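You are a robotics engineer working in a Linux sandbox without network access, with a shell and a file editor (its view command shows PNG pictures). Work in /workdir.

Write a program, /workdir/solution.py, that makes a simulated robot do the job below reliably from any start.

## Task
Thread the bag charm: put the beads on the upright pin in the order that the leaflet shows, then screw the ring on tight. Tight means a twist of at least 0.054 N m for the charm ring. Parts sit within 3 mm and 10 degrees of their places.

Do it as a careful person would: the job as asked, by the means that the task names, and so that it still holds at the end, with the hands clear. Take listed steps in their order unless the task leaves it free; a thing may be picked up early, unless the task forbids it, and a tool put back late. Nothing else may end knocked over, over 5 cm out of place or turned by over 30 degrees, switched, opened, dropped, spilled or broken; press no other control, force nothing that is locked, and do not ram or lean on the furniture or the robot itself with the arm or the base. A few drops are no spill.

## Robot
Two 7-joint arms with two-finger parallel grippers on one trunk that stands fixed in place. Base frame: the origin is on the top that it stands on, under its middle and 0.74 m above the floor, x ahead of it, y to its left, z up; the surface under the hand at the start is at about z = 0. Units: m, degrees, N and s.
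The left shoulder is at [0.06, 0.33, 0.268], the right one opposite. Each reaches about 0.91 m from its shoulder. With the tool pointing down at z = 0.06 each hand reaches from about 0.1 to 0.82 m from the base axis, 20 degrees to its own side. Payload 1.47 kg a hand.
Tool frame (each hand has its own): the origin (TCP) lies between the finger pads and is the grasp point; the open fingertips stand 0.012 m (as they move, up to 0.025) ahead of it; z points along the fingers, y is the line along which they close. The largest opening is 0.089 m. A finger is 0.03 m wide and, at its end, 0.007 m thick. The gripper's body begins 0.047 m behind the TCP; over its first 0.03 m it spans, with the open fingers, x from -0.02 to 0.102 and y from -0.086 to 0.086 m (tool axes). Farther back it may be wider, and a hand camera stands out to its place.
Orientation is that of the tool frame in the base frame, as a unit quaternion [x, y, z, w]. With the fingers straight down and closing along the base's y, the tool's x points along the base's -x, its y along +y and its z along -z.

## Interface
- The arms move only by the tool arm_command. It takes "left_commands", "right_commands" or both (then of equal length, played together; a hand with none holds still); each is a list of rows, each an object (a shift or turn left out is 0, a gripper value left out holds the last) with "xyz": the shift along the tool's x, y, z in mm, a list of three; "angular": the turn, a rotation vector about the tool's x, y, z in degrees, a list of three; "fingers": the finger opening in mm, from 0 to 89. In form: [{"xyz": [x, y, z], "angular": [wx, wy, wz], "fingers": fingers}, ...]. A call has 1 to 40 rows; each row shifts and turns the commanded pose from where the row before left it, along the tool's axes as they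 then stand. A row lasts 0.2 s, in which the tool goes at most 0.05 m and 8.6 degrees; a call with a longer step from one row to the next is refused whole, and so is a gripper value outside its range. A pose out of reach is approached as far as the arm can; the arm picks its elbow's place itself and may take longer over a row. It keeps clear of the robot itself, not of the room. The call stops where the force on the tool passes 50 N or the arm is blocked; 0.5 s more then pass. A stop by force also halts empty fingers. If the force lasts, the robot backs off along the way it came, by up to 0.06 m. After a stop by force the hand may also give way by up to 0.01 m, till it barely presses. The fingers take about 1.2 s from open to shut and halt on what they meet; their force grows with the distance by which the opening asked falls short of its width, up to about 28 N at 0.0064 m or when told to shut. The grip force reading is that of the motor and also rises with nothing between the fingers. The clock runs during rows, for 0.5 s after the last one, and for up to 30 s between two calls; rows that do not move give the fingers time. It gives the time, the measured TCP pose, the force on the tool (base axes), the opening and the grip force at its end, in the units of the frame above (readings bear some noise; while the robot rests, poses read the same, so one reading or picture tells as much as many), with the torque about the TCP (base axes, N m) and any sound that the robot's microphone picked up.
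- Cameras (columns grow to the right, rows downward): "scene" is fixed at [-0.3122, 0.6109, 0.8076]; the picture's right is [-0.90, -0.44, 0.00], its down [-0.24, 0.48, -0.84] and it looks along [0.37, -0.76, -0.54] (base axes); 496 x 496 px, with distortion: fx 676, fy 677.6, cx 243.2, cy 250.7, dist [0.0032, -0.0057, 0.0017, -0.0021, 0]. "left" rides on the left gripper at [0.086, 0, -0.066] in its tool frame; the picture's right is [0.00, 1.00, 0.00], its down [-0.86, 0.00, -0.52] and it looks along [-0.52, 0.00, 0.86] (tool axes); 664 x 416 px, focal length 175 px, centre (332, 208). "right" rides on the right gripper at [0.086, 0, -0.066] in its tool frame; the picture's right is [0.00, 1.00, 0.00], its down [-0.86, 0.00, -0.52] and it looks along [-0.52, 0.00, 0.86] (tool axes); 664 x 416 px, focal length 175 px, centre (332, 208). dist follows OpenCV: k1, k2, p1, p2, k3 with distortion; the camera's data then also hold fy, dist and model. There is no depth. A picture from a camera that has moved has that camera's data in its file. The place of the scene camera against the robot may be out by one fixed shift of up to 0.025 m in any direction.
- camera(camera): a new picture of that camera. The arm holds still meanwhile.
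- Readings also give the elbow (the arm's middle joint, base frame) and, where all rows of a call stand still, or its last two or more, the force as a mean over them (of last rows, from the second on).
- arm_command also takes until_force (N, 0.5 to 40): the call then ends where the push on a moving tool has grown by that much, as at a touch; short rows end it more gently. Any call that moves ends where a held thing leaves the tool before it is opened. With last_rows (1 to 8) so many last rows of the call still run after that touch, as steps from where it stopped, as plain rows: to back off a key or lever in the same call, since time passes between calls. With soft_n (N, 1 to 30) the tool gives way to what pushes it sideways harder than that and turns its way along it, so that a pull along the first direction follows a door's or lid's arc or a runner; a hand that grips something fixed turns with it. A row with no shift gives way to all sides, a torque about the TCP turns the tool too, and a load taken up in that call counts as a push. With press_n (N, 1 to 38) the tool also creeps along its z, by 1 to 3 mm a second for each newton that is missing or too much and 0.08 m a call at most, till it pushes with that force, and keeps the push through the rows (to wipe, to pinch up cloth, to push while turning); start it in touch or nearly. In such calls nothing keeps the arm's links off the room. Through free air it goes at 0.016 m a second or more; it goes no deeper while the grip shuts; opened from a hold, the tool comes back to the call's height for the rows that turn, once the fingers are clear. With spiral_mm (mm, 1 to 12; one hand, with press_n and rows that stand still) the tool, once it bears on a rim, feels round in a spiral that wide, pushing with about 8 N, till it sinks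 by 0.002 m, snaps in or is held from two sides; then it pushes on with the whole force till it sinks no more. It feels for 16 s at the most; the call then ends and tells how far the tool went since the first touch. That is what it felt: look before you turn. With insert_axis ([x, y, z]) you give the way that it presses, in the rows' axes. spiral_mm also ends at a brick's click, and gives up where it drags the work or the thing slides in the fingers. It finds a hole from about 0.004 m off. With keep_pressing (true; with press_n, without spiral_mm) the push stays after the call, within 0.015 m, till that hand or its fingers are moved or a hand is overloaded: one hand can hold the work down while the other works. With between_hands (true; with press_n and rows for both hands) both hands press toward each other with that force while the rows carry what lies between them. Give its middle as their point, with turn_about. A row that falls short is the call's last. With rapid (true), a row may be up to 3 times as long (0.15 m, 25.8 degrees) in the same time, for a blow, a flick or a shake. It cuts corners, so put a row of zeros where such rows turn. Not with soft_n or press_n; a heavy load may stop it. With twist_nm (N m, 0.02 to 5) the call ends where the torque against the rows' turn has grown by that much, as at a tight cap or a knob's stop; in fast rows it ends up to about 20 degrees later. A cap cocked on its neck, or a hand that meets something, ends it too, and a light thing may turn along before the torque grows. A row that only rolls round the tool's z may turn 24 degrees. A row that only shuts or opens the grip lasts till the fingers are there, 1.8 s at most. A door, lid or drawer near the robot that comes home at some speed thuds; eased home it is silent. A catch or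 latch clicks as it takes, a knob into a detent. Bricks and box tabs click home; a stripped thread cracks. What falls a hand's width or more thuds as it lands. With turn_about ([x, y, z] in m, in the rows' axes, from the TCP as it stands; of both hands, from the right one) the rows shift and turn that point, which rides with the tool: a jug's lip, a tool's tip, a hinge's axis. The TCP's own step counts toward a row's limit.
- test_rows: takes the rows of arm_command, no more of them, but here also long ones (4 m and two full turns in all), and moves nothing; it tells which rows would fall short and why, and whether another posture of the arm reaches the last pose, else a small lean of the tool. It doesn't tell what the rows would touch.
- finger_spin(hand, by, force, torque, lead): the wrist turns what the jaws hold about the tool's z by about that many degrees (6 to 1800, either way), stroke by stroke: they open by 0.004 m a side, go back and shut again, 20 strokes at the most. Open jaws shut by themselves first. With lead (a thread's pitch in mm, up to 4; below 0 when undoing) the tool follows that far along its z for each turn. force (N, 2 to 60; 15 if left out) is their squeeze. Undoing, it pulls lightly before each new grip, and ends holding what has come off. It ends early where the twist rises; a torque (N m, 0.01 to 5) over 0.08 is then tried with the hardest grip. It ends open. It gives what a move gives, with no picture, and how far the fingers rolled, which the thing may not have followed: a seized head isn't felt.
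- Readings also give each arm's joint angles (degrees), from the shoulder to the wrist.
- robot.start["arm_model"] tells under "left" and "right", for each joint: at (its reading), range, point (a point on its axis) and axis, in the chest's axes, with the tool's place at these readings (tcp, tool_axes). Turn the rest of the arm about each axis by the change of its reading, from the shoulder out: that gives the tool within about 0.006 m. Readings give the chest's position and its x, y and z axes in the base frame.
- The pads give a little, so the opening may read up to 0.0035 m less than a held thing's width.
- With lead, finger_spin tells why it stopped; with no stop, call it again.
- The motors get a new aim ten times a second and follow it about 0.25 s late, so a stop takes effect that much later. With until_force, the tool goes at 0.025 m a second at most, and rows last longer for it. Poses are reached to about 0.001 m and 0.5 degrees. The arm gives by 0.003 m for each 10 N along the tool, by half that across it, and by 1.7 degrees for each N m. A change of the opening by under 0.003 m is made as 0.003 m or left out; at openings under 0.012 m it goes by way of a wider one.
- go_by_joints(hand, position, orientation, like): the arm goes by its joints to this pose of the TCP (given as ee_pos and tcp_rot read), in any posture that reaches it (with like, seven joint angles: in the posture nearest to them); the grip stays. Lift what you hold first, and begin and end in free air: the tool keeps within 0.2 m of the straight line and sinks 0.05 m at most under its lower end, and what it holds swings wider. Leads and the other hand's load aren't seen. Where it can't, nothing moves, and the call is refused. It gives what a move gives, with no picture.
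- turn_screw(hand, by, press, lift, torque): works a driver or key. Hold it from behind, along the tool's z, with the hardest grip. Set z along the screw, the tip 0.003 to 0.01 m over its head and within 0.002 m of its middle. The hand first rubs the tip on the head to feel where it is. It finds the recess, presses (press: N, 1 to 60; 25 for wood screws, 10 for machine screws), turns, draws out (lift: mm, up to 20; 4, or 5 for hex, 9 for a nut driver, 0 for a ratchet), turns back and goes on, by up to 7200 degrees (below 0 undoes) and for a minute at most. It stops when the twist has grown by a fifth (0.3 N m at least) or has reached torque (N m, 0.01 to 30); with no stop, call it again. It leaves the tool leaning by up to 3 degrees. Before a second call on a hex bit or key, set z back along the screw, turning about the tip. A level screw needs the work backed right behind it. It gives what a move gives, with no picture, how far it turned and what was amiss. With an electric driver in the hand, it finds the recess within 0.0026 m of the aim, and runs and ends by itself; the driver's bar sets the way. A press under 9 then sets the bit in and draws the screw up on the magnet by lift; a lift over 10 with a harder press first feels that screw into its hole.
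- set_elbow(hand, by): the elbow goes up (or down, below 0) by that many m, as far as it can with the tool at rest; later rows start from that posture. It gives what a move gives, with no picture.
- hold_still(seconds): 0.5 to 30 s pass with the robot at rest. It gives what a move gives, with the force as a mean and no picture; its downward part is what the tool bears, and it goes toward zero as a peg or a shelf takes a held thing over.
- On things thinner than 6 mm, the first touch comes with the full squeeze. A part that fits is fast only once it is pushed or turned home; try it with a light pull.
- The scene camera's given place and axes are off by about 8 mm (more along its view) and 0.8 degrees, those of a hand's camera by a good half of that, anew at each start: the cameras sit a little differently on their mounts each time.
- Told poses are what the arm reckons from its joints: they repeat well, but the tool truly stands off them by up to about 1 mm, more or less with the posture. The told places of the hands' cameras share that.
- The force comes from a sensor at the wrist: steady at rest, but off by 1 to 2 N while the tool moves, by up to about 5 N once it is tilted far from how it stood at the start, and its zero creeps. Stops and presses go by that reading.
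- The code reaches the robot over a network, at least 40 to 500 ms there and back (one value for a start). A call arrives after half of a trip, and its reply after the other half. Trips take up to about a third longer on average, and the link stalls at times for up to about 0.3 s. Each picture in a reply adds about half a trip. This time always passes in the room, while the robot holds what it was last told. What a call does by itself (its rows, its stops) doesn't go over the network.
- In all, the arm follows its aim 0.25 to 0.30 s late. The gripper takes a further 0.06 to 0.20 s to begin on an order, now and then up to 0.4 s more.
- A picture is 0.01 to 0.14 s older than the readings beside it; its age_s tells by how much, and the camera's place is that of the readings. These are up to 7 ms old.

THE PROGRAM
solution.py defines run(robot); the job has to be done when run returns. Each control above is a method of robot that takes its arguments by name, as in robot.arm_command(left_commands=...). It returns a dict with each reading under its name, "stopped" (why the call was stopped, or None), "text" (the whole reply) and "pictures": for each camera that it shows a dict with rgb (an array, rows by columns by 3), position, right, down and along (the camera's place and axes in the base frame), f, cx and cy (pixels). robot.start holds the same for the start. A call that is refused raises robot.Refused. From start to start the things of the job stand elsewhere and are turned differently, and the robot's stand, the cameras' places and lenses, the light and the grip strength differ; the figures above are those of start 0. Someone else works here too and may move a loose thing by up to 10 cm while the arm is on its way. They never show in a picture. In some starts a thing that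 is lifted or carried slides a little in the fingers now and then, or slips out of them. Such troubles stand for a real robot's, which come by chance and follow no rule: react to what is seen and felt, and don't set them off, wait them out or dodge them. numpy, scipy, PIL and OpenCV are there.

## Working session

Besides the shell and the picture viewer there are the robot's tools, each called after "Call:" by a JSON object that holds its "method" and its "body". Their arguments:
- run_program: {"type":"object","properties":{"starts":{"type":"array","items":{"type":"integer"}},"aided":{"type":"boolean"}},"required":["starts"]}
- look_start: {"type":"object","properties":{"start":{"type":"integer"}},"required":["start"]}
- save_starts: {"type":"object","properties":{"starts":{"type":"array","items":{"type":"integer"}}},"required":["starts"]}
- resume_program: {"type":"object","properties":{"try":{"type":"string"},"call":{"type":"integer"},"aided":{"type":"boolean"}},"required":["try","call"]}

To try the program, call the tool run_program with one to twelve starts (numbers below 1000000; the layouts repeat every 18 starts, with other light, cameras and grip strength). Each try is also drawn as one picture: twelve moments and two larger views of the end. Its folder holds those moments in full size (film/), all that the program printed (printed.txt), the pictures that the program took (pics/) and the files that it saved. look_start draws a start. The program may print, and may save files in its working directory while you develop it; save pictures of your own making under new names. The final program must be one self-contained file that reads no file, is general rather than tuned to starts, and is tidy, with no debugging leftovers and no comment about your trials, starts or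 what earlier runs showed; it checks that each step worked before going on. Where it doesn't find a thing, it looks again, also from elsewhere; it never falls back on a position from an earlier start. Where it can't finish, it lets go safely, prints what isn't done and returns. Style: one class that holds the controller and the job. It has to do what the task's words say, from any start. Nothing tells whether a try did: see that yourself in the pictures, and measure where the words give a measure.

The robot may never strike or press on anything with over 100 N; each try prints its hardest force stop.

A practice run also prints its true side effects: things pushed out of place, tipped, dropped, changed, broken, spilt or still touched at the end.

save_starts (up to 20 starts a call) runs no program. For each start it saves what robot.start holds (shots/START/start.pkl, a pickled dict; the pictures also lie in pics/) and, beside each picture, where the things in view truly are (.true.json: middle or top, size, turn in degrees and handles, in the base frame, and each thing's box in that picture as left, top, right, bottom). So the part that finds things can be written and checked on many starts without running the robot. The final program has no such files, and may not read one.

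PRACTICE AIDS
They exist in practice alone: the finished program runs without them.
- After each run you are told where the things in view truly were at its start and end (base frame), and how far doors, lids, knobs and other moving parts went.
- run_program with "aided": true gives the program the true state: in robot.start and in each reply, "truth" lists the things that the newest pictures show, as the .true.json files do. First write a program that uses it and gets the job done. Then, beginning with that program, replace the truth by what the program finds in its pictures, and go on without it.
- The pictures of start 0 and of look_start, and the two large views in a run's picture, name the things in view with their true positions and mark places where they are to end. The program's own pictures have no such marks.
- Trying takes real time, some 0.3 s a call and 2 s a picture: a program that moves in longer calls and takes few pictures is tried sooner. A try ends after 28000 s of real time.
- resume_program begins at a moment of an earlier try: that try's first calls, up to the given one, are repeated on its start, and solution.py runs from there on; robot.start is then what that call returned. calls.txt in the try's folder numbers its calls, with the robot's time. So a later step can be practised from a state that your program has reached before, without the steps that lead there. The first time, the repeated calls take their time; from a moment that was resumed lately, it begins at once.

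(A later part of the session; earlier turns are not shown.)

```bash
cd /workdir && cat src/c_see.py
```

```text
    # ------------------------------------------------------------------ pictures

    @staticmethod
    def pixels(view, points):
        """Where the points show in a view: column and row."""
        seen = (points - view["position"]) @ view["axes"]
        return view["f"] * seen[..., :2] / np.maximum(seen[..., 2:], 1e-3) + [view["cx"] - 0.5, view["cy"] - 0.5]

    @staticmethod
    def rays(view, pixels):
        """The directions in which a view's pixels look."""
        slopes = (pixels - [view["cx"] - 0.5, view["cy"] - 0.5]) / view["f"]
        return slopes @ view["axes"].T[:2] + view["axes"][:, 2]

    @staticmethod
    def sample(image, pixels):
        return ndimage.map_coordinates(image, [pixels[..., 1], pixels[..., 0]], order=1, cval=np.nan)

    def beside(self, image, ends, offsets, count=8):
        """Samples along lines between pixels, one array for each offset to the lines' left."""
        first, run = ends[..., :1, :], np.diff(ends, axis=-2)
        left = run[..., ::-1] * [1, -1] / (np.linalg.norm(run, axis=-1, keepdims=True) + 1e-9)
        line = first + run * (np.arange(count)[:, None] + 0.5) / count
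        return np.array([self.sample(image, line + offset * left) for offset in offsets])

    def contrast(self, image, ends, gaps, full):
        """How much brighter the image is left of each line than right of it, from -1 to 1."""
        step = self.beside(image, ends, gaps) - self.beside(image, ends, np.negative(gaps))
        return np.nan_to_num(np.tanh(step / full)).mean((0, -1))

    def fit(self, score, guesses, spread, rounds=14):
        """The best numbers near the guesses and their score, by a random search that narrows."""
        best = np.atleast_2d(guesses)
        for narrowing in 0.72 ** np.arange(rounds):
            noise = narrowing * np.multiply(spread, self.random.normal(size=(240, len(spread))))
            tries = np.vstack([best, best[self.random.integers(len(best), size=240)] + noise])
            scores = score(tries)
            best = tries[np.argsort(-scores)[:8]]
        return best[0], scores.max()

    def calibrate(self, hand):
        """Find how the hand's camera sits on its mount, from the outline of the fingertips."""
        picture, (place, tool) = self.robot.start["pictures"][hand], self.pose(hand)
        opening = self.now[hand + "_grip_width"]
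        edges = np.array([[(-15.4, 0, -30), (-15.4, 0, -3)], [(-13, 0, 0), (11, 0, 0)],
                          [(14, 2.5, 0), (14, 6.5, 0)], [(14, 7.5, -1), (14, 7.5, -15)]]) / 1000
        edges += [0, opening / 2, self.finger_reach(opening)]
        edges = np.vstack([edges, edges[:, ::-1] * [1, -1, 1]])
        position = (picture["position"] - place) @ tool
        axes = tool.T @ np.column_stack([picture[name] for name in ("right", "down", "along")])
        grey = ndimage.gaussian_filter(picture["rgb"].mean(2), 0.7)

        def score(errors):
            rolled = Rotation.from_rotvec(errors[:, 3:] * axes[:, 2]).as_matrix() @ axes
            view = dict(picture, position=position + errors[:, None, None, :3], axes=rolled[:, None])
            return self.contrast(grey, self.pixels(view, edges), (1, 1.5, 5), 80).mean(1)

        error, _ = self.fit(score, np.zeros(4), (0.005, 0.005, 0.006, 0.01), 18)
        roll = Rotation.from_rotvec(error[3] * axes[:, 2]).as_matrix()
        self.mount[hand] = position + error[:3], roll @ axes

    def develop(self, picture, camera):
        """Make a view of a picture: true pose, even colours, and blanks where the robot is in the way."""
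        view = dict(picture, axes=np.column_stack([picture[name] for name in ("right", "down", "along")]))
        if camera in HANDS:
            (place, tool), (position, axes) = self.pose(camera), self.mount[camera]
            view.update(position=place + tool @ position, axes=tool @ axes)
        rgb = cv2.GaussianBlur(picture["rgb"].astype(np.float32), (0, 0), 0.6) + 1
        tints = (rgb / rgb.mean(2, keepdims=True))[(rgb.min(2) > 40) & (rgb.max(2) < 200)][::20]
        cast = np.median(tints, axis=0)
        for _ in range(5):
            cast = np.average(tints, axis=0, weights=1 / (((tints - cast) ** 2).sum(1) + 0.002) ** 2)
        view.update(self.layers(rgb / cast))
        view["blank"] = np.where(self.behind_robot(view, camera), np.nan, 0.0)
        return view

    @staticmethod
    def layers(rgb):
        rgb = np.nan_to_num(rgb, nan=1.0).astype(np.float32)
        return {"rgb": rgb, "hsv": cv2.cvtColor(rgb, cv2.COLOR_RGB2HSV), "light": np.log(rgb.mean(2))}

    def colours_at(self, view, points):
        pixels = self.pixels(view, points)
        return np.stack([self.sample(view["rgb"][..., i], pixels) for i in range(3)], -1)

    def behind_robot(self, view, camera):
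        """Marks the pixels that show the robot itself."""
        height, width = view["rgb"].shape[:2]
        rays = self.rays(view, np.stack(np.meshgrid(np.arange(1.5, width, 4), np.arange(1.5, height, 4)), -1))
        rays /= np.linalg.norm(rays, axis=2, keepdims=True)
        balls = [(x, y, z, 0.046) for x, y in self.robot_posts()[2:4, :2] for z in np.arange(0.03, 0.3, 0.03)]
        for hand in HANDS:
            centres, radii = self.body(hand, np.array([self.now[hand + "_joint angles"]]), self.now[hand + "_grip_width"])
            keep = (radii < 0.01) | (np.arange(len(radii)) < len(ARM_BALLS)) | (hand != camera)
            balls += list(np.column_stack([centres[0], radii])[keep])
        offsets, radii = np.array(balls)[:, :3] - view["position"], np.array(balls)[:, 3]
        hidden = (rays @ offsets.T > np.sqrt(np.abs((offsets ** 2).sum(1) - radii ** 2))).any(2)
        if camera in HANDS:
            hidden[int(0.7 * len(hidden)):, int(0.2 * width / 4):int(0.8 * width / 4)] = True
        return cv2.resize(hidden.astype(np.uint8), (width, height)) > 0

    def look(self):
        return self.develop(self.robot.camera(camera=self.hand)["pictures"][self.hand], self.hand)

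    @staticmethod
    def tinted(view, hue, within, saturation):
        """How well each pixel has this hue and at least this saturation, from 0 to 1."""
        off = np.abs((view["hsv"][..., 0] - hue + 180) % 360 - 180)
        return np.clip(3 - 2 * off / within, 0, 1) * np.clip(view["hsv"][..., 1] / saturation, 0, 1) ** 2

    # ------------------------------------------------------------------ station and leaflet

    def placed(self, points, frames):
        """Points given in each of the frames (x, y, heading), in the base frame."""
        x, y, heading = np.reshape(np.transpose(frames), (3, -1) + (1,) * (np.ndim(points) - 1))
        return (points[..., :1] * self.level(heading) + points[..., 1:2] * self.level(heading + 90)
                + points[..., 2:] * UP + np.stack([x, y, 0 * x], -1))

    def box_outline(self, view, frames, box, top):
        """The outline of a flat box of the station as lines between pixels, for each frame."""
        corners = np.array([(box[0] + x * box[2], box[1] + y * box[3], top)
                            for x, y in ((1, -1), (1, 1), (-1, 1), (-1, -1), (1, -1))])
        ends = self.placed(np.stack([corners[:-1], corners[1:]], 1), frames)
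        facing = np.cross(view["position"] - ends[:, :, 0], ends[:, :, 1] - ends[:, :, 0])[..., 2] > 0
        ends[facing, :, 2] = 0.0
        return self.pixels(view, ends)

    def fit_station(self, views, guesses, spread):
        """The station's frame near the guesses: a wooden block between two dark mats. And its score."""
        layers = [(view, self.tinted(view, 30, 14, 0.35) + view["blank"], view["blank"] - view["light"])
                  for view in views]

        def score(frames):
            block = mats = 0.0
            for view, wood, dark in layers:
                block += self.contrast(wood, self.box_outline(view, frames, BLOCK, BLOCK_TOP), (1, 4), 1.0).mean(1)
                for mat in MATS:
                    mats += self.contrast(dark, self.box_outline(view, frames, mat, MAT_TOP), (1, 4), 0.3).mean(1)
            return np.maximum(block, 0.01) * (0.2 * len(views) + mats) / len(views) ** 2

        return self.fit(score, guesses, (spread, spread, 600 * spread))

    def find_station(self, view):
        """The likeliest frame of the station in a view, and its score."""
        grid = np.stack(np.meshgrid(np.arange(-0.3, 1, 0.005), np.arange(-1.1, 1.1, 0.005), [0.02]), -1)[:, :, 0]
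        wood = np.nan_to_num(self.sample(self.tinted(view, 30, 14, 0.35) + view["blank"], self.pixels(view, grid)))
        spot = ndimage.gaussian_filter(wood, 3) - 1.5 * ndimage.gaussian_filter(wood, 11)
        peaks = spot == ndimage.maximum_filter(spot, 15)
        return max((self.fit_station([view], [(x, y, turn) for turn in range(0, 360, 10)], 0.01)
                    for x, y, _ in grid[peaks][np.argsort(-spot[peaks])[:3]]), key=lambda found: found[1])

    def on_leaflet(self, across, up, frames):
        """Points of the leaflet's face in the base frame, for each frame of its lower edge."""
        slope = np.radians(LEAFLET_SLOPE)
        return self.placed(np.stack([across, up * np.cos(slope), up * np.sin(slope)], -1), frames)

    def fit_leaflet(self, views, guesses):
        """The leaflet's frame near the guesses, and its score.

        It is known by the lines between its panels and by the gold disc in the last one.
        """
        lines = np.array([[(x, ROWS[0]), (x, ROWS[-1])] for x in COLUMNS]
                         + [[(x, y), (0.0, y)] for y in ROWS[:-1] for x in COLUMNS[[0, -1]]])
        disc = 0.02 * self.level(np.arange(0, 360, 45)) + [COLUMNS[-2:].mean(), ROWS[-2:].mean() - 0.006, 0]
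        golds = [self.tinted(view, 42, 8, 0.45) + view["blank"] for view in views]
        for blur, spread in ((4, 0.012), (1.2, 0.004)):
            layers = [self.thin_lines(view, blur) for view in views]

            def score(frames):
                ends, total = self.on_leaflet(lines[..., 0], lines[..., 1], frames), 0.0
                spots = self.on_leaflet(disc[:, 0], disc[:, 1], frames)
                for view, layer, gold in zip(views, layers, golds):
                    pixels = self.pixels(view, ends)
                    turn = np.exp(-2j * np.radians(self.bearing(np.diff(pixels, axis=-2))))
                    total += np.nan_to_num((self.beside(layer, pixels, [0], 16)[0] * turn).real).mean((1, 2))
                    total += 0.04 * np.nan_to_num(self.sample(gold, self.pixels(view, spots))).mean(1)
                return total

            guesses, quality = self.fit(score, guesses, (spread, spread, 200 * spread), 8)
        return guesses, quality

    @staticmethod
    def thin_lines(view, blur):
        """Thin dark lines as complex numbers: how clear they are, and twice their direction."""
        xx, yy, xy = (ndimage.gaussian_filter(view["light"], 1.2, order=order) for order in ((0, 2), (2, 0), (1, 1)))
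        turn = yy - xx - 2j * xy
        depth = ndimage.grey_closing(view["light"], size=7) - view["light"]
        lines = turn / (np.abs(turn) + 0.005) * np.tanh(depth / 0.06) * (xx + yy > 0)
        return ndimage.gaussian_filter(lines, blur) + view["blank"]

    def find_leaflet(self, views):
        """Search for the leaflet behind the mats."""
        across, back, turn = np.mgrid[-0.25:0.25:0.02, 0.03:0.3:0.015, -32:33:4].reshape(3, -1)
        places = self.placed(np.column_stack([across, back, 0 * turn]), self.station)[0]
        return self.fit_leaflet(views, np.column_stack([places[:, :2], self.station[2] + turn]))

    def colour_name(self, rgb, paper):
        """The bead colour that this is, beside paper of that colour; None if it is too washed out to tell."""
        hue, saturation, value = self.layers((rgb / paper)[None, None])["hsv"][0, 0]
        if saturation < (0.1 if value > 0.55 else 0.25):
            return "white" if value > 0.55 else "black"
        return min(HUES, key=lambda kind: abs(self.wrap(hue - HUES[kind]))) if saturation > 0.18 else None

    def panel_spots(self, panel):
        """Where a panel shows its bead, in the drawing and in the corner, and then bare paper."""
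        right, top = COLUMNS[panel % 4 + 1], ROWS[panel // 4]
        across, up = np.mgrid[-0.003:0.0031:0.0015, -0.002:0.0021:0.002].reshape(2, 1, -1)
        across = across + right - np.array([[0.0505], [0.0105], [0.025]])
        return self.on_leaflet(across, up + top - np.array([[0.0335], [0.009], [0.04]]), self.leaflet)[0]

    def read_panel(self, views, panel):
        """The bead in a panel of the leaflet, or None unless sharp views agree on it."""
        (*spots, paper), votes = self.panel_spots(panel), {}
        for view in views:
            for spot in spots:
                pixels = self.pixels(view, np.vstack([spot, paper]))
                if np.isfinite(self.sample(view["blank"], pixels)).all():
                    name = self.colour_name(*np.median(self.colours_at(view, np.array([spot, paper])), axis=1))
                    sharpness = np.linalg.eigvalsh(np.cov(pixels[:len(spot)].T))[0]
                    votes[name] = votes.get(name, 0.0) + (min(sharpness, 1.5) if name else 0.0)
        best = max(votes, key=votes.get, default=None)
        return best if best and 4 * votes[best] - 3 * sum(votes.values()) > 0.6 else None

    # ------------------------------------------------------------------ parts

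    def ground_at(self, point):
        """The height of what a part at this point stands on."""
        return max([top for box, top in zip(MATS + (BLOCK,), (MAT_TOP, MAT_TOP, BLOCK_TOP))
                    if self.box_distance(point, box, 1.0) < 0.001], default=0.0)

    def in_sight(self, eye, points):
        """Which of the points neither the leaflet, the pin, its block nor a post of the robot hides from the eye."""
        line = points + np.linspace(0.0, 0.9, 40)[:, None, None] * (eye - points)
        posts = np.vstack([self.robot_posts(), self.pin_posts()])
        clear = np.minimum(self.post_distance(line, posts)[0].min(-1), self.box_distance(line, BLOCK, BLOCK_TOP)) > -0.002
        if self.leaflet is not None:
            clear &= self.leaflet_distance(line, self.leaflet) > -0.002
        return clear.all(0)

    @staticmethod
    def attitudes(kind):
        """The ways to rest that a part's outline tells apart: tilt, and yaw or the heading towards which it tilts."""
        spans = {"ring": [(0, 180), (104, 360)], "gold": [(0, 1), (90, 180)]}.get(kind, [(0, 90 if kind in SQUARE else 1)])
        return [(tilt, yaw) for tilt, end in spans for yaw in range(0, end, 10 if tilt else 5)]

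    def solids(self, kind):
        """An upright part as convex clouds of points, about its middle; for the ring, that of its nut."""
        width, height = SIZE[kind]
        rim = self.level(np.arange(0, 360, 20))
        if kind in ROUND:
            return [np.vstack([np.sqrt(width ** 2 / 4 - z ** 2) * rim + z * UP for z in np.linspace(-height, height, 7) / 2])]
        if kind == "ring":
            spokes = self.level(np.arange(0, 361, 30))
            wire = (0.0097 * spokes[:, [0, 2, 1]] + 0.0165 * UP)[:, None] + 0.0018 * np.vstack([np.eye(3), -np.eye(3)])
            return [np.vstack([width / 2 * rim + z * UP for z in (-0.005, 0.005)]), *np.hstack([wire[:-1], wire[1:]])]
        if kind in SQUARE:
            rim = np.sqrt(2) * self.level(np.arange(45, 360, 90))
        return [np.vstack([width / 2 * rim + z * UP for z in (-height / 2, height / 2)])]

    def silhouette(self, kind, tilt, yaw, eye, level):
        """How a part covers a map in mm at this level over its foot, seen from an eye that far from the foot."""
        turn = Rotation.from_euler("ZYZ", (yaw, tilt, 90 * (tilt > 0)), degrees=True).as_matrix()
        clouds = [(cloud @ turn.T, 255) for cloud in self.solids(kind)]
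        middle = -clouds[0][0][:, 2].min() * UP
        if kind != "ring":
            end = np.sign(eye @ turn[:, 2]) * SIZE[kind][1] / 2 * UP
            clouds.append(((HOLE / 2 * self.level(np.arange(0, 360, 30)) + end) @ turn.T, 80))
        canvas = np.zeros((4 * 65, 4 * 65), np.uint8)
        for cloud, shade in clouds:
            rays = np.vstack([MAP_LIFT * UP, cloud + middle]) - eye
            flat = rays[:, :2] * (level - eye[2]) / rays[:, 2:]
            outline = cv2.convexHull(np.int32(16 * (4000 * (flat[1:] - flat[0]) + 129.5)))
            cv2.fillConvexPoly(canvas, outline, shade, shift=4)
        shape = cv2.resize(canvas, (65, 65), interpolation=cv2.INTER_AREA) / np.float32(255)
        return cv2.GaussianBlur(shape, (0, 0), np.hypot(5.5 * np.linalg.norm(eye), 0.8))

    def kinds_by_colour(self, rgb, hole):
        """The kinds of part that may have this colour, each with a bonus to its likeness.

        Gold that glares looks white, but for its `hole`'s saturation.
        """
        hue, saturation, _ = self.layers(rgb[None, None])["hsv"][0, 0]
        if saturation < 0.13:
            return dict(dict.fromkeys(("gold", "ring"), np.clip((hole - 0.4) / 2, -0.1, 0.05)), white=0.0)
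        name = min(HUES, key=lambda kind: abs(self.wrap(hue - HUES[kind])))
        if name not in ("gold", "yellow"):
            return {name: 0.0}
        yellowness = min((hue - 44.5) / 3, (saturation - 0.42) / 0.1)
        return {"gold": 0.0, "ring": 0.0, "yellow": 0.04 * np.clip(yellowness, -1, 1)}

    def match(self, view, patch, foot, kinds):
        """The kind, place and attitude of the part that best explains a patch of a level map about this foot."""
        eye, found = view["position"] - foot, []
        for kind, bonus in kinds.items():
            for tilt, yaw in self.attitudes(kind):
                shape = self.silhouette(kind, tilt, yaw, eye, MAT_TOP + MAP_LIFT - foot[2])
                overlap = cv2.matchTemplate(patch, shape, cv2.TM_CCORR) / np.linalg.norm(shape) / np.linalg.norm(patch)
                row, column = np.add(np.unravel_index(overlap[1:-1, 1:-1].argmax(), overlap[2:, 2:].shape), 1)
                near = overlap[row - 1:row + 2, column - 1:column + 2]
                nudge = [(c - a) / max(2 * (2 * b - a - c), 1e-4) for a, b, c in (near[1], near[:, 1])]
                shift = np.clip(nudge, -1, 1) + [column, row] - len(overlap) // 2
                found.append({"kind": kind, "tilt": tilt, "yaw": yaw, "at": foot + np.r_[shift, 0] / 1000,
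                              "likeness": near[1, 1] + bonus - 0.03 * (tilt > 0)})
        best = max(found, key=lambda part: part["likeness"])
        rival = max([part["likeness"] for part in found if part["kind"] != best["kind"]], default=0.0)
        return dict(best, lead=min(best["likeness"] - rival, 0.03))

    def hole_axis(self, view, part):
        """The direction from a bead's middle to the darkest pit on it, and how deep that looks."""
        radius = SIZE[part["kind"]][1] / 2
        middle, steps = part["at"] + radius * UP, np.mgrid[-24:25, -24:25, :1].T[0] / 2000
        facing = Rotation.align_vectors([view["position"] - middle], [UP])[0].as_matrix()
        light = ndimage.grey_opening(self.layers(self.colours_at(view, middle + steps @ facing.T))["light"], 7)
        xx, yy, xy = (ndimage.gaussian_filter(light, 2.6, order=order) for order in ((0, 2), (2, 0), (1, 1)))
        pits = 2 * (xx + yy - np.hypot(xx - yy, 2 * xy)) * (np.linalg.norm(steps, axis=2) < radius)
        step = steps.reshape(-1, 3)[pits.argmax()]
        return facing @ (step + np.sqrt(abs(radius ** 2 - step @ step)) * UP) / radius, pits.max()

    def judge(self, view, part):
        """Add to a part its range, longer in a slanting view, a bead's tilt by its hole, and whether the tilt is sure."""
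        eye, (axis, depth) = view["position"] - part["at"], self.hole_axis(view, part)
        part["range"] = eye @ eye / eye[2]
        outlined = part["kind"] in ("ring", "gold")
        part["sure"] = part["range"] < FAIR_RANGE and (outlined or depth > 0.05)
        if part["kind"] == "gold" and part["sure"] and not part["tilt"] and (depth < 0.05 or axis[2] < 0.8):
            part["likeness"] -= 0.1
        if outlined:
            return part
        if not part["sure"]:
            return dict(part, tilt=90 * (part["range"] < CLOSE_RANGE and (depth < 0.03 or axis[2] < 0.88)))
        if part["kind"] in SQUARE and axis[2] < 0.6:
            return dict(part, tilt=90, yaw=self.bearing(axis) + self.wrap(part["yaw"] - self.bearing(axis), 90))
        if part["kind"] in ROUND and axis[2] < 0.88:
            return dict(part, tilt=np.clip(np.degrees(np.arccos(axis[2])), 43, 90), yaw=self.bearing(axis))
        return part

    def blobs(self, flat):
        """The bead-sized blobs in a level map: row, column, the blob cut out, and the kinds that it may be."""
        light, saturation = flat["light"], flat["hsv"][..., 1]
        pale, dark = light - 3 * np.maximum(saturation - 0.12, 0), -light - saturation
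        gold, *tints = (self.tinted(flat, hue, within, 0.12) * np.sqrt(np.ptp(flat["rgb"], axis=2) / 60)
                        for hue, within in ((48, 22), (186, 25), (266, 25), (346, 20)))
        gold = np.where(flat["rgb"].min(2) > GLARE, ndimage.grey_closing(gold, 9), gold)
        maps = [(light, 0.08, 90), (pale, 0.15, 75), (dark, 0.2, 90)] + [(tint, 0.25, 55) for tint in [gold] + tints]
        for shown, least, closed in maps:
            spot = cv2.GaussianBlur(shown, (0, 0), 4) - cv2.GaussianBlur(shown, (0, 0), 8)
            for row, column, inner, outer in self.peaks(spot, least / 2):
                inside, outside = np.percentile(shown[inner], 30), np.percentile(shown[outer], closed)
                if inside - outside > least:
                    hole = saturation[row - 3:row + 4, column - 3:column + 4].max()
                    kinds = {"black": 0.0} if shown is dark else self.kinds_by_colour(np.median(flat["rgb"][inner], 0), hole)
                    yield row, column, self.cut_out(shown[row - 40:row + 41, column - 40:column + 41], inside, outside), kinds

    def white_rounds(self, flat):
        """Row, column and clearness of the outlines of white beads, which show even on ground as pale as they are."""
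        light, saturation = flat["light"], flat["hsv"][..., 1]
        slope = sum(unit * ndimage.gaussian_filter(light, 1, order=order) for unit, order in ((1, (0, 1)), (1j, (1, 0))))
        edges = slope ** 2 / (abs(slope) ** 2 + 0.012 ** 2)
        cells = np.add.outer(1j * np.arange(-11, 12), np.arange(-11, 12))
        band = np.exp(-(abs(cells) - 8.2) ** 2)
        rim = band / band.sum() * np.exp(2j * np.angle(cells))
        roundness = cv2.filter2D(edges.real, -1, rim.real) + cv2.filter2D(edges.imag, -1, rim.imag)
        for row, column, inner, outer in self.peaks(roundness, 0.6):
            if (np.median(saturation[inner]) < 0.11 and saturation[row - 1:row + 2, column - 1:column + 2].mean() < 0.3
                    and np.median(light[inner]) > np.median(light[outer]) - 0.05):
                yield row, column, roundness[row, column]

    def peaks(self, spot, least):
        """Row and column of the peaks of a level map, and the cells on a bead there and round it."""
        tops, circle = (spot == ndimage.maximum_filter(spot, 15)) & (spot > least), self.level(np.arange(0, 360, 18))
        for cell in np.argwhere(tops[40:-40, 40:-40]) + 40:
            yield *cell, *(tuple(np.rint(cell + radius * circle[:, :2]).astype(int).T) for radius in (4.7, 12))

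    def foot_under(self, view, point, height):
        """The foot of a part which the view shows at this point of the level map, `height` over that foot."""
        ray = point - view["position"]
        feet = [point + ray * (top + height - point[2]) / ray[2] - height * UP for top in (BLOCK_TOP, MAT_TOP, 0.0)]
        return next(foot for foot in feet if self.ground_at(foot) > foot[2] - 0.001)

    def shows(self, view, foot, radius):
        """True if the view looks down on all within the radius round this place."""
        around, offset = foot + MAP_LIFT * UP + radius * self.level(np.arange(0, 360, 30)), view["position"] - foot
        return (np.hypot(*offset[:2]) < offset[2] + 0.03 and self.in_sight(view["position"], around).all()
                and np.isfinite(self.sample(view["blank"], self.pixels(view, around))).all())

    def find_parts(self, view, middle):
        """The parts that a view shows within 0.25 m of the middle."""
        steps = np.arange(-290, 291) / 1000
        grid = middle * [1, 1, 0] + np.stack(np.meshgrid(steps, steps, [MAT_TOP + MAP_LIFT]), -1)[:, :, 0]
        flat, found = self.layers(self.colours_at(view, grid)), []
        for row, column, patch, kinds in self.blobs(flat):
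            foot = self.foot_under(view, grid[row, column], MAP_LIFT)
            if self.shows(view, foot, 0.008):
                found.append(self.match(view, patch, foot, kinds))
        for row, column, clearness in self.white_rounds(flat):
            foot = self.foot_under(view, grid[row, column], MAP_LIFT)
            if (clearness > 0.72 or foot[2] < MAT_TOP / 2) and self.shows(view, foot, 0.008):
                found.append({"kind": "white", "tilt": 0, "yaw": 0, "at": foot, "likeness": 0.87 + clearness / 15, "lead": 0.01})
        found = [self.judge(view, part) for part in found if 0.011 < np.linalg.norm((part["at"] - self.pin)[:2]) < 0.4]
        found = [part for part in found if part["likeness"] > (0.85 if part["at"][2] > MAT_TOP / 2 else 0.9)]
        found.sort(key=lambda part: -part["likeness"])
        return [part for i, part in enumerate(found)
                if all(np.linalg.norm(part["at"] - better["at"]) > 0.011 for better in found[:i])]

    @staticmethod
    def cut_out(window, inside, outside):
        """The blob in the middle of a window, scaled from the level outside it to the level inside."""
        patch = np.clip((window - outside) / (inside - outside), 0, 1.2)
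        blobs, _ = ndimage.label(cv2.GaussianBlur(patch, (0, 0), 1.5) > 0.35)
        own = blobs == np.bincount(blobs[35:46, 35:46].ravel(), minlength=2)[1:].argmax() + 1
        patch = patch * ndimage.binary_dilation(ndimage.binary_fill_holes(own), iterations=3) + 1e-6
        return cv2.GaussianBlur(np.float32(patch), (0, 0), 0.8)

    def slopes(self, view, points):
        """The edges met along the last axis of a grid of points STRIP_STEP apart, by colour, from -1 to 1."""
        shades = np.log(self.colours_at(view, points))
        return np.tanh(np.nan_to_num(ndimage.gaussian_filter1d(shades, 1.5, axis=-2, order=1)) / 0.04)

    def pin_offset(self, view):
        """The level direction across a view of the pin, how far along it the pin's end stands, and how surely.

        The end, with a bead close under it, is the line about which the view is most like its mirror image.
        """
        across = self.level(self.bearing(self.pin - view["position"]) + 90)
        up, out = STRIP_STEP * np.mgrid[-110:20:3, -80:81][..., None]
        edges = ndimage.gaussian_filter1d(self.slopes(view, self.pin + up * UP + out * across), 2, axis=0)
        columns = np.arange(-30, 31)
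        reach = 45 if self.stack_top > PIN_TOP - 0.035 else 14
        likeness = -np.sum([edges[:, 80 + columns - k] * edges[:, 80 + columns + k] for k in range(2, reach)], 0)
        likeness = likeness.mean((0, 2)) * np.exp(-(columns / 45) ** 2)
        return across, columns[likeness.argmax()] * STRIP_STEP, likeness.max()

    def held_likeness(self, view, aheads):
        """How well the edges between the fingers suit the held part, for each of these steps ahead of the toe."""
        kind, (forward, left) = self.held["kind"], self.level(self.heading() + np.array([0, 90]))
        aside, ahead = STRIP_STEP * np.mgrid[-28:29, -110:111][..., None]
        edges = self.slopes(view, self.where() + MAP_LIFT * UP + ahead * forward + aside * left)
        rim = np.sqrt(SIZE[kind][0] ** 2 / 4 - (kind not in SQUARE) * aside[:, :1] ** 2) / STRIP_STEP
        return -np.mean([edges[:, 110 + aheads - k] * edges[:, 110 + aheads + k] * np.exp(-((k - rim) / 6) ** 2)
                         for k in range(8, 50)], axis=(0, 1, 3))
```

```bash
cd /workdir && sed -n 1,300p src/d_job.py
```

```text
    # ------------------------------------------------------------------ looking round

    def staleness(self, place, reach):
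        """How often a hand has already looked from about this place."""
        return sum(np.exp(-np.linalg.norm(place - other) / reach) for other in self.lookouts)

    def look_at(self, point, height=TRAVEL_Z):
        """Carry a camera to where it sees the point, from a new side each time; the view, or None."""
        around = point + min(0.05, height / 4) * self.level(np.arange(0, 360, 45))
        routes = []
        for side in np.arange(0, 360, 20) + self.random.uniform(0, 20):
            toe = point * [1, 1, 0] - 0.13 * self.level(side) + height * UP
            hidden = 1 - self.in_sight(toe + 0.135 * UP, around).mean()
            averted = 1 - self.level(side) @ self.level(self.station[2] + 90)
            stale = self.staleness(toe, 0.05)
            routes += [{"poses": [self.stance(np.r_[toe[:2], z], side + turn) for z in (max(height, TRAVEL_Z), height)],
                        "cost": 3 * hidden + 0.4 * averted + 3 * stale + abs(turn) / 120}
                       for turn in ((0, 80, -80) if height < TRAVEL_Z else (0,))]
        route = self.go_to(HANDS, routes, OPENING)
        if route is None:
            return None
        self.move(route["poses"][1], step=0.01, until_force=5)
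        self.lookouts.append(self.where())
        view = self.look()
        self.rise()
        return view

    def locate(self):
        """Find the station and its leaflet; gives the views that show them."""
        fresh = [self.develop(self.robot.start["pictures"][camera], camera) for camera in HANDS + ("scene",)]
        first = fresh[:2]
        for self.hand in HANDS:
            self.rise(SURVEY_Z)
            self.fingers(OPENING)
        for lookout in ((0.25, -0.3, 0), (0.4, 0.3, 0), (0.35, 0, 0), (0.2, -0.6, 0), (0.2, 0.6, 0), (0.55, 0, 0)):
            self.station, quality = max(map(self.find_station, fresh), key=lambda found: found[1])
            close = []
            for _ in range(3 if quality > 0.35 else 0):
                close += filter(None, [self.look_at(self.pin * [1, 1, 0] + BLOCK_TOP * UP, SURVEY_Z)])
                if close:
                    self.station, quality = self.fit_station(close, [self.station, self.station + [0, 0, 180]], 0.015)
                    leaflet, clearness = self.find_leaflet(first + close)
                    if quality > 0.5 and clearness > 0.35:
                        self.leaflet = leaflet
                        return first + close
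            fresh = [self.look_at(np.array(lookout), SURVEY_Z) or self.look()]
        raise RuntimeError("the pin and its leaflet were not found")

    def survey(self):
        """Look over the station and note the parts; gives the beads in the leaflet's order."""
        views = self.locate()
        mats = self.placed(np.array(MATS)[:, :3] * [1, 1, 0], self.station)[0]
        views += filter(None, [self.look_at(mat + MAT_TOP * UP) for mat in mats])
        self.station, _ = self.fit_station(views[len(HANDS):], self.station, 0.003)
        self.leaflet, _ = self.fit_leaflet(views, self.leaflet)
        for view in views[len(HANDS):]:
            self.note_parts(view)
        order = []
        for panel in BEAD_PANELS:
            for _ in range(4):
                if self.read_panel(views, panel):
                    break
                spot = self.panel_spots(panel)[0, 0]
                views += filter(None, [self.look_at(spot, max(TRAVEL_Z, spot[2] + 0.03))])
            order.append(self.read_panel(views, panel))
        if None in order:
            raise RuntimeError("the leaflet could not be read")
        return order

    @staticmethod
    def new_part(seen):
        return dict(seen, votes=dict.fromkeys(SIZE, 0.0), tried=[], doubts=0, credit=1, leeway=0.0)

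    def note_parts(self, view):
        """Bring the list of loose parts up to date with a view; gives those that it shows.

        A black bead is easily missed on a mat, so it takes several views to strike one off.
        """
        shown, rest = [], self.parts
        for seen in self.find_parts(view, view["position"] + 0.06 * self.level(self.heading())):
            apart = [np.linalg.norm(part["at"] - seen["at"]) + 0.006 * (part["kind"] != seen["kind"]) for part in rest]
            part = rest.pop(np.argmin(apart)) if min(apart, default=1) < 0.016 else self.new_part(seen)
            part["votes"][seen["kind"]] += (seen["lead"] + 0.003) / seen["range"] ** 4
            part["kind"] = max(SIZE, key=part["votes"].get)
            moved = np.linalg.norm(part["at"] - seen["at"]) > 0.025 * seen["range"]
            if part["tilt"] and not (moved or seen["sure"]):
                seen.update({key: part[key] for key in ("tilt", "yaw", "sure")})
            better = seen["range"] < part["range"] + 0.02 or part["tilt"] and seen["range"] < FAIR_RANGE
            if part["kind"] == seen["kind"] and (moved or better):
                part.update(seen)
            part["credit"] = min(part["credit"] + 1, 6) if part["kind"] == "black" else 1
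            shown.append(part)
        for part in rest:
            part["credit"] -= self.plain_to_see(view, part["at"])
        self.parts = shown + [part for part in rest if part["credit"] > 0]
        return shown

    def plain_to_see(self, view, place):
        """True if the view is near enough to a place, and free enough, to show a part there for sure."""
        offset = view["position"] - place
        return np.linalg.norm(offset) < min(0.4, 1.2 * offset[2]) and self.shows(view, place, 0.018)

    def search(self):
        """Look at the place nearest to the last loss, or to the pin, that the search has not seen yet."""
        if not self.unseen:
            steps = sorted(np.mgrid[-0.3:0.31:0.03, -0.3:0.31:0.03, :1].reshape(3, -1).T, key=np.linalg.norm)
            places = (self.pin if self.lost_at is None else self.lost_at) * [1, 1, 0] + steps[:300] + MAT_TOP * UP
            self.unseen = list(places[(self.leaflet_distance(places, self.leaflet) > 0)
                                      & (self.post_distance(places, self.robot_posts())[1].min(1) > 0)])
        place = self.unseen[0]
        self.unseen = [other for other in self.unseen if np.linalg.norm(other - place) > 0.05]
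        view = self.look_at(place, 0.1) or self.look_at(place)
        if view:
            self.note_parts(view)
            self.unseen = [other for other in self.unseen if not self.plain_to_see(view, other)]

    def choose(self, kind):
        """A loose part of this kind, from left to right along the mats. Searches while too few are known."""
        for looks in itertools.count():
            parts = [part for part in self.parts if part["kind"] == kind]
            if sum(len(part["tried"]) % 4 < 3 for part in parts) >= self.needed.count(kind) or looks >= (3 if parts else 25):
                break
            self.search()
        if not parts:
            raise RuntimeError(f"no {kind} part is to be seen")
        return min(parts, key=lambda part: len(part["tried"]) // 3 + self.doubtful(part)
                   + part["at"] @ self.level(self.station[2]))

    @staticmethod
    def doubtful(part):
        """True for a thing on the bare table that has not been seen well enough to tell it from a patch of light."""
        return part["at"][2] < MAT_TOP / 2 and not part["sure"]

    def forget_doubtful(self):
        self.parts, self.unseen = [part for part in self.parts if not self.doubtful(part)], []

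    # ------------------------------------------------------------------ picking

    def pedestal_gap(self, pose, opening):
        """Distance from the fingers' edges to the nearer pedestal."""
        edges = np.meshgrid([-0.015, 0.015], np.outer([1, -1], opening / 2 + np.array([0, 0.007])),
                            self.finger_reach(opening) - np.arange(0, 0.04, 0.002))
        points = pose[0] + np.reshape(edges, (3, -1)).T @ pose[1].T
        return self.post_distance(points, self.robot_posts()[:2])[0].min()

    def stud_gap(self, pose, opening, ground):
        """How far fingers that shut in this pose stay from the mats' pegs and edges."""
        rim = np.clip(2 * self.level(np.arange(0, 360, 2)), -1, 1)
        edges = [rim * [dx, dy, 0] + [x, y, MAT_TOP] for x, y, dx, dy in MATS if ground < MAT_TOP / 2]
        x, y, z = ((self.placed(np.vstack([PEGS, *edges]), self.station)[0] - pose[0]) @ pose[1]).T
        gaps = [abs(x) - 0.015, z - TOE[2], abs(y) - min(opening, 0.05) / 2 - 0.0075, 0.0065 - abs(y)]
        return np.max(gaps, 0).min() - 0.0025

    def movable(self, part):
        """True if the part may be set aside to make way for another."""
        return (part["kind"] in self.needed and len(part["tried"]) < 4
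                and all(part is not other for other in self.waiting))

    def ground_route(self, part, grip, least=OPENING):
        """The way down to a pose that has the fingers round a part on the ground, or None.

        The robot moves its fingers no nearer than 10 mm to a pedestal. Beside one, they come
        in wide and shut past it.
        """
        (place, tool), others = grip, [other for other in self.parts if other is not part]
        widths = np.r_[np.arange(least, WIDEST - 0.003, 0.005), WIDEST]
        opening = next((width for width in widths if self.pedestal_gap(grip, width) > BODY_MARGIN), None)
        passing = opening and min(self.pedestal_gap(grip, width) for width in np.linspace(0.014, opening, 5))
        if not opening or passing < 0.0012:
            return None
        balls = np.vstack([self.hand_balls(width) for width in np.arange(opening, 0.012, -0.008)])
        centres, radii = place + balls[:, :3] @ tool.T, balls[:, 3]
        fixed = [self.stud_gap(grip, opening, part["at"][2]), passing - 0.002,
                 (self.box_distance(centres, BLOCK, BLOCK_TOP) - radii).min(),
                 (self.leaflet_distance(centres, self.leaflet) - radii).min(),
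                 (self.post_distance(centres, self.pin_posts())[0].min(1) - radii).min()]
        loose = [(self.post_distance(centres, self.part_posts(other))[0].min(1) - radii).min() for other in others]
        costs = 3 * np.logaddexp(0, -np.array(loose + fixed) / 0.0016)
        blocking = [i for i, other in enumerate(others) if loose[i] < 0 and self.movable(other)]
        costs[blocking] = DETOUR + costs[blocking] / 10
        hover = place - 0.06 * tool[:, 2]
        return {"poses": [(hover + (TRAVEL_Z - 0.05) * UP, tool), (hover, tool), grip], "opening": opening,
                "in_the_way": [others[i] for i in blocking],
                "cost": costs.sum() + max(20 * (opening - OPENING), 200 * (OPENING - opening))}

    def setting_costs(self, kind, middle, axis):
        """For each of the leans, how badly a part with this middle and axis in the hand is set down upright."""
        up = np.column_stack([np.sin(np.radians(LEANS)), 0 * LEANS, -np.cos(np.radians(LEANS))])
        tilt = np.degrees(np.arccos(np.clip(up @ axis if kind == "ring" else abs(up @ axis), -1, 1)))
        fall = np.maximum(up @ (middle - TOE), up @ (middle - TOE * [-1, 1, 1])) - self.middle_height(kind)
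        return (tilt / 15) ** 2 + (np.maximum(fall, 0) / 0.003) ** 2

    def pick_route(self, part, heading, lean, aside):
        """The best way to take a part at this heading and lean, more or less far ahead of the toe; or None.

        With the hand `aside` of the part, one finger sweeps it to the other.
        """
        kind, tilt, routes = part["kind"], part["tilt"], []
        period = 180 if kind == "ring" else 90 if kind in SQUARE or kind == "gold" and tilt else 1
        askew = abs(self.wrap(heading - part["yaw"], period))
        axis = np.sin(np.radians(tilt)) * self.level(part["yaw"]) + np.cos(np.radians(tilt)) * UP
        side, slope = np.copysign(1, lean), np.tan(np.radians(max(abs(lean), 1)))
        aheads = np.linspace(0.0045 * (1 - slope) / (1 + slope), min(0.0055 / slope, 0.024), 6 * (askew <= 30))
        foot = part["at"] + aside * self.level(heading + 90)
        for ahead, least in itertools.product(aheads, [OPENING + 2 * abs(aside)] + [NARROW] * (aside == 0)):
            toe = foot - side * ahead * self.level(heading) + (TOE_LIFT - ahead * slope / 6) * UP
            place, tool = self.stance(toe, heading, lean, TOE * [side, 1, 1])
            route = self.ground_route(part, (place, tool), least)
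            if route:
                route.update(heading=heading, lean=lean, aside=aside, ready=lean == LEAN and not (tilt or aside),
                             axis=axis @ tool, middle=(foot + self.middle_height(kind, tilt) * UP - place) @ tool)
                route["cost"] += (ahead * slope / 0.003) ** 2 + (askew / 14) ** 2 + abs(aside) / 0.005
                route["cost"] += self.staleness(route["poses"][1][0] + tool @ TOE, 0.015)
                route["cost"] += 3 * sum(abs(self.wrap(heading - each)) < 12 for each in part["tried"])
                if not route["ready"]:
                    setting = self.setting_costs(kind, route["middle"], route["axis"]).min()
                    route["cost"] += DETOUR + min(3 * np.sqrt(setting), 8)
                routes.append(route)
        return min(routes, key=lambda route: route["cost"], default=None)

    def go_over(self, part):
        """Bring a hand over the part; gives the route down to it.

        Only a hard case is tried at every lean, and at last from aside and with leeway to brush things.
        """
        for leans, step, asides, leeway, limit in (([LEAN], 5, [0], 0, DETOUR), (LEANS, 10, [0], 0, 17),
                                                   (LEANS, 10, [0, -0.01, 0.01, -0.02, 0.02], 0.008, 45)):
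            part["leeway"] = leeway
            routes = [self.pick_route(part, part["yaw"] + turn, lean, aside)
                      for lean in leans for turn in range(0, 360, step) for aside in asides]
            routes = [route for route in routes if route and route["cost"] < limit]
            route = self.go_to(self.threaders, routes, OPENING, part)
            if route:
                return route
        return None

    def reach_down(self, route):
        """Bring the fingers down a route till they touch the ground; True unless they met something sooner."""
        _, hover, (place, tool) = route["poses"]
        self.move(hover, (place - 0.03 * tool[:, 2], tool))
        self.move((place, tool), step=0.003, until_force=4)
        if np.linalg.norm(self.pose()[0] - place) > 0.004:
            return False
        self.feel_down(0.014)
        return True

    def stand_by(self, part, route):
        """From touching the ground, bring the fingers to the route's grip; True if they got there."""
        place, tool = route["poses"][2]
        corners = np.array([(x, 0, self.finger_reach(self.reading("grip_width"))) for x in (-0.015, 0.015)])
        raised = min(self.where(corner)[2] for corner in corners) - part["at"][2]
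        goal = place + (raised if abs(raised) < 0.002 else 0.0) * UP
        goal[2] = max(goal[2], self.pose()[0][2] + 0.0005)
        return self.settle(goal, tool, -tool[:, 2]) < 0.0015

    def back_out(self):
        """Take the hand up from the ground: off any peg, and out from under the pedestal if it is there."""
        place, tool = self.pose()
        if self.pedestal_gap((place + 0.03 * UP, tool), 0.013) < 0.013:
            nearest = min(self.robot_posts()[:2, :2], key=lambda post: np.linalg.norm(post - place[:2]))
            outward = self.level(self.bearing(place[:2] - nearest))
            lift = 0.005 * UP + 0.001 * outward
            if self.pedestal_gap((place + lift, tool), self.reading("grip_width")) > 0.002:
                self.shift(lift, step=0.003)
            self.shift(0.003 * UP + 0.016 * outward, step=0.005)
        else:
            self.shift(0.03 * UP, step=0.005)
        self.shift(-0.04 * tool[:, 2], step=0.008)
        self.rise()

    def pick(self, part):
        """Take the part and lift it; True if it is in the hand."""
        for _ in range(5):
            if part["tilt"] and not part["sure"]:
                self.note_parts(self.look_at(part["at"] + MAP_LIFT * UP, part["at"][2] + 0.025) or self.look())
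        planned = self.go_over(part)
        if planned is None:
            part["tried"].append(np.nan)
            self.note_parts(self.look_at(part["at"], 0.1) or self.look())
            return False
        if planned["in_the_way"]:
            self.waiting.append(part)
            if self.pick(planned["in_the_way"][0]):
                self.put_down()
            return False
        kind, expected = part["kind"], part["at"]
        self.fingers(planned["opening"])
        self.move(planned["poses"][1])
        there = any(part is each for each in self.note_parts(self.look())) and part["kind"] == kind
        route = self.pick_route(part, planned["heading"], planned["lean"], planned["aside"])
        part["doubts"] += 1
        if not (there and np.linalg.norm(part["at"] - expected) < 0.01 and route and not route["in_the_way"]
                and route["cost"] < planned["cost"] + part["doubts"] ** 2):
            self.lookouts.append(self.where())
            self.rise()
            return False
        part.update(tried=part["tried"] + [route["heading"]], sure=False)
        self.fingers(route["opening"])
        if self.reach_down(route) and self.stand_by(part, route):
```

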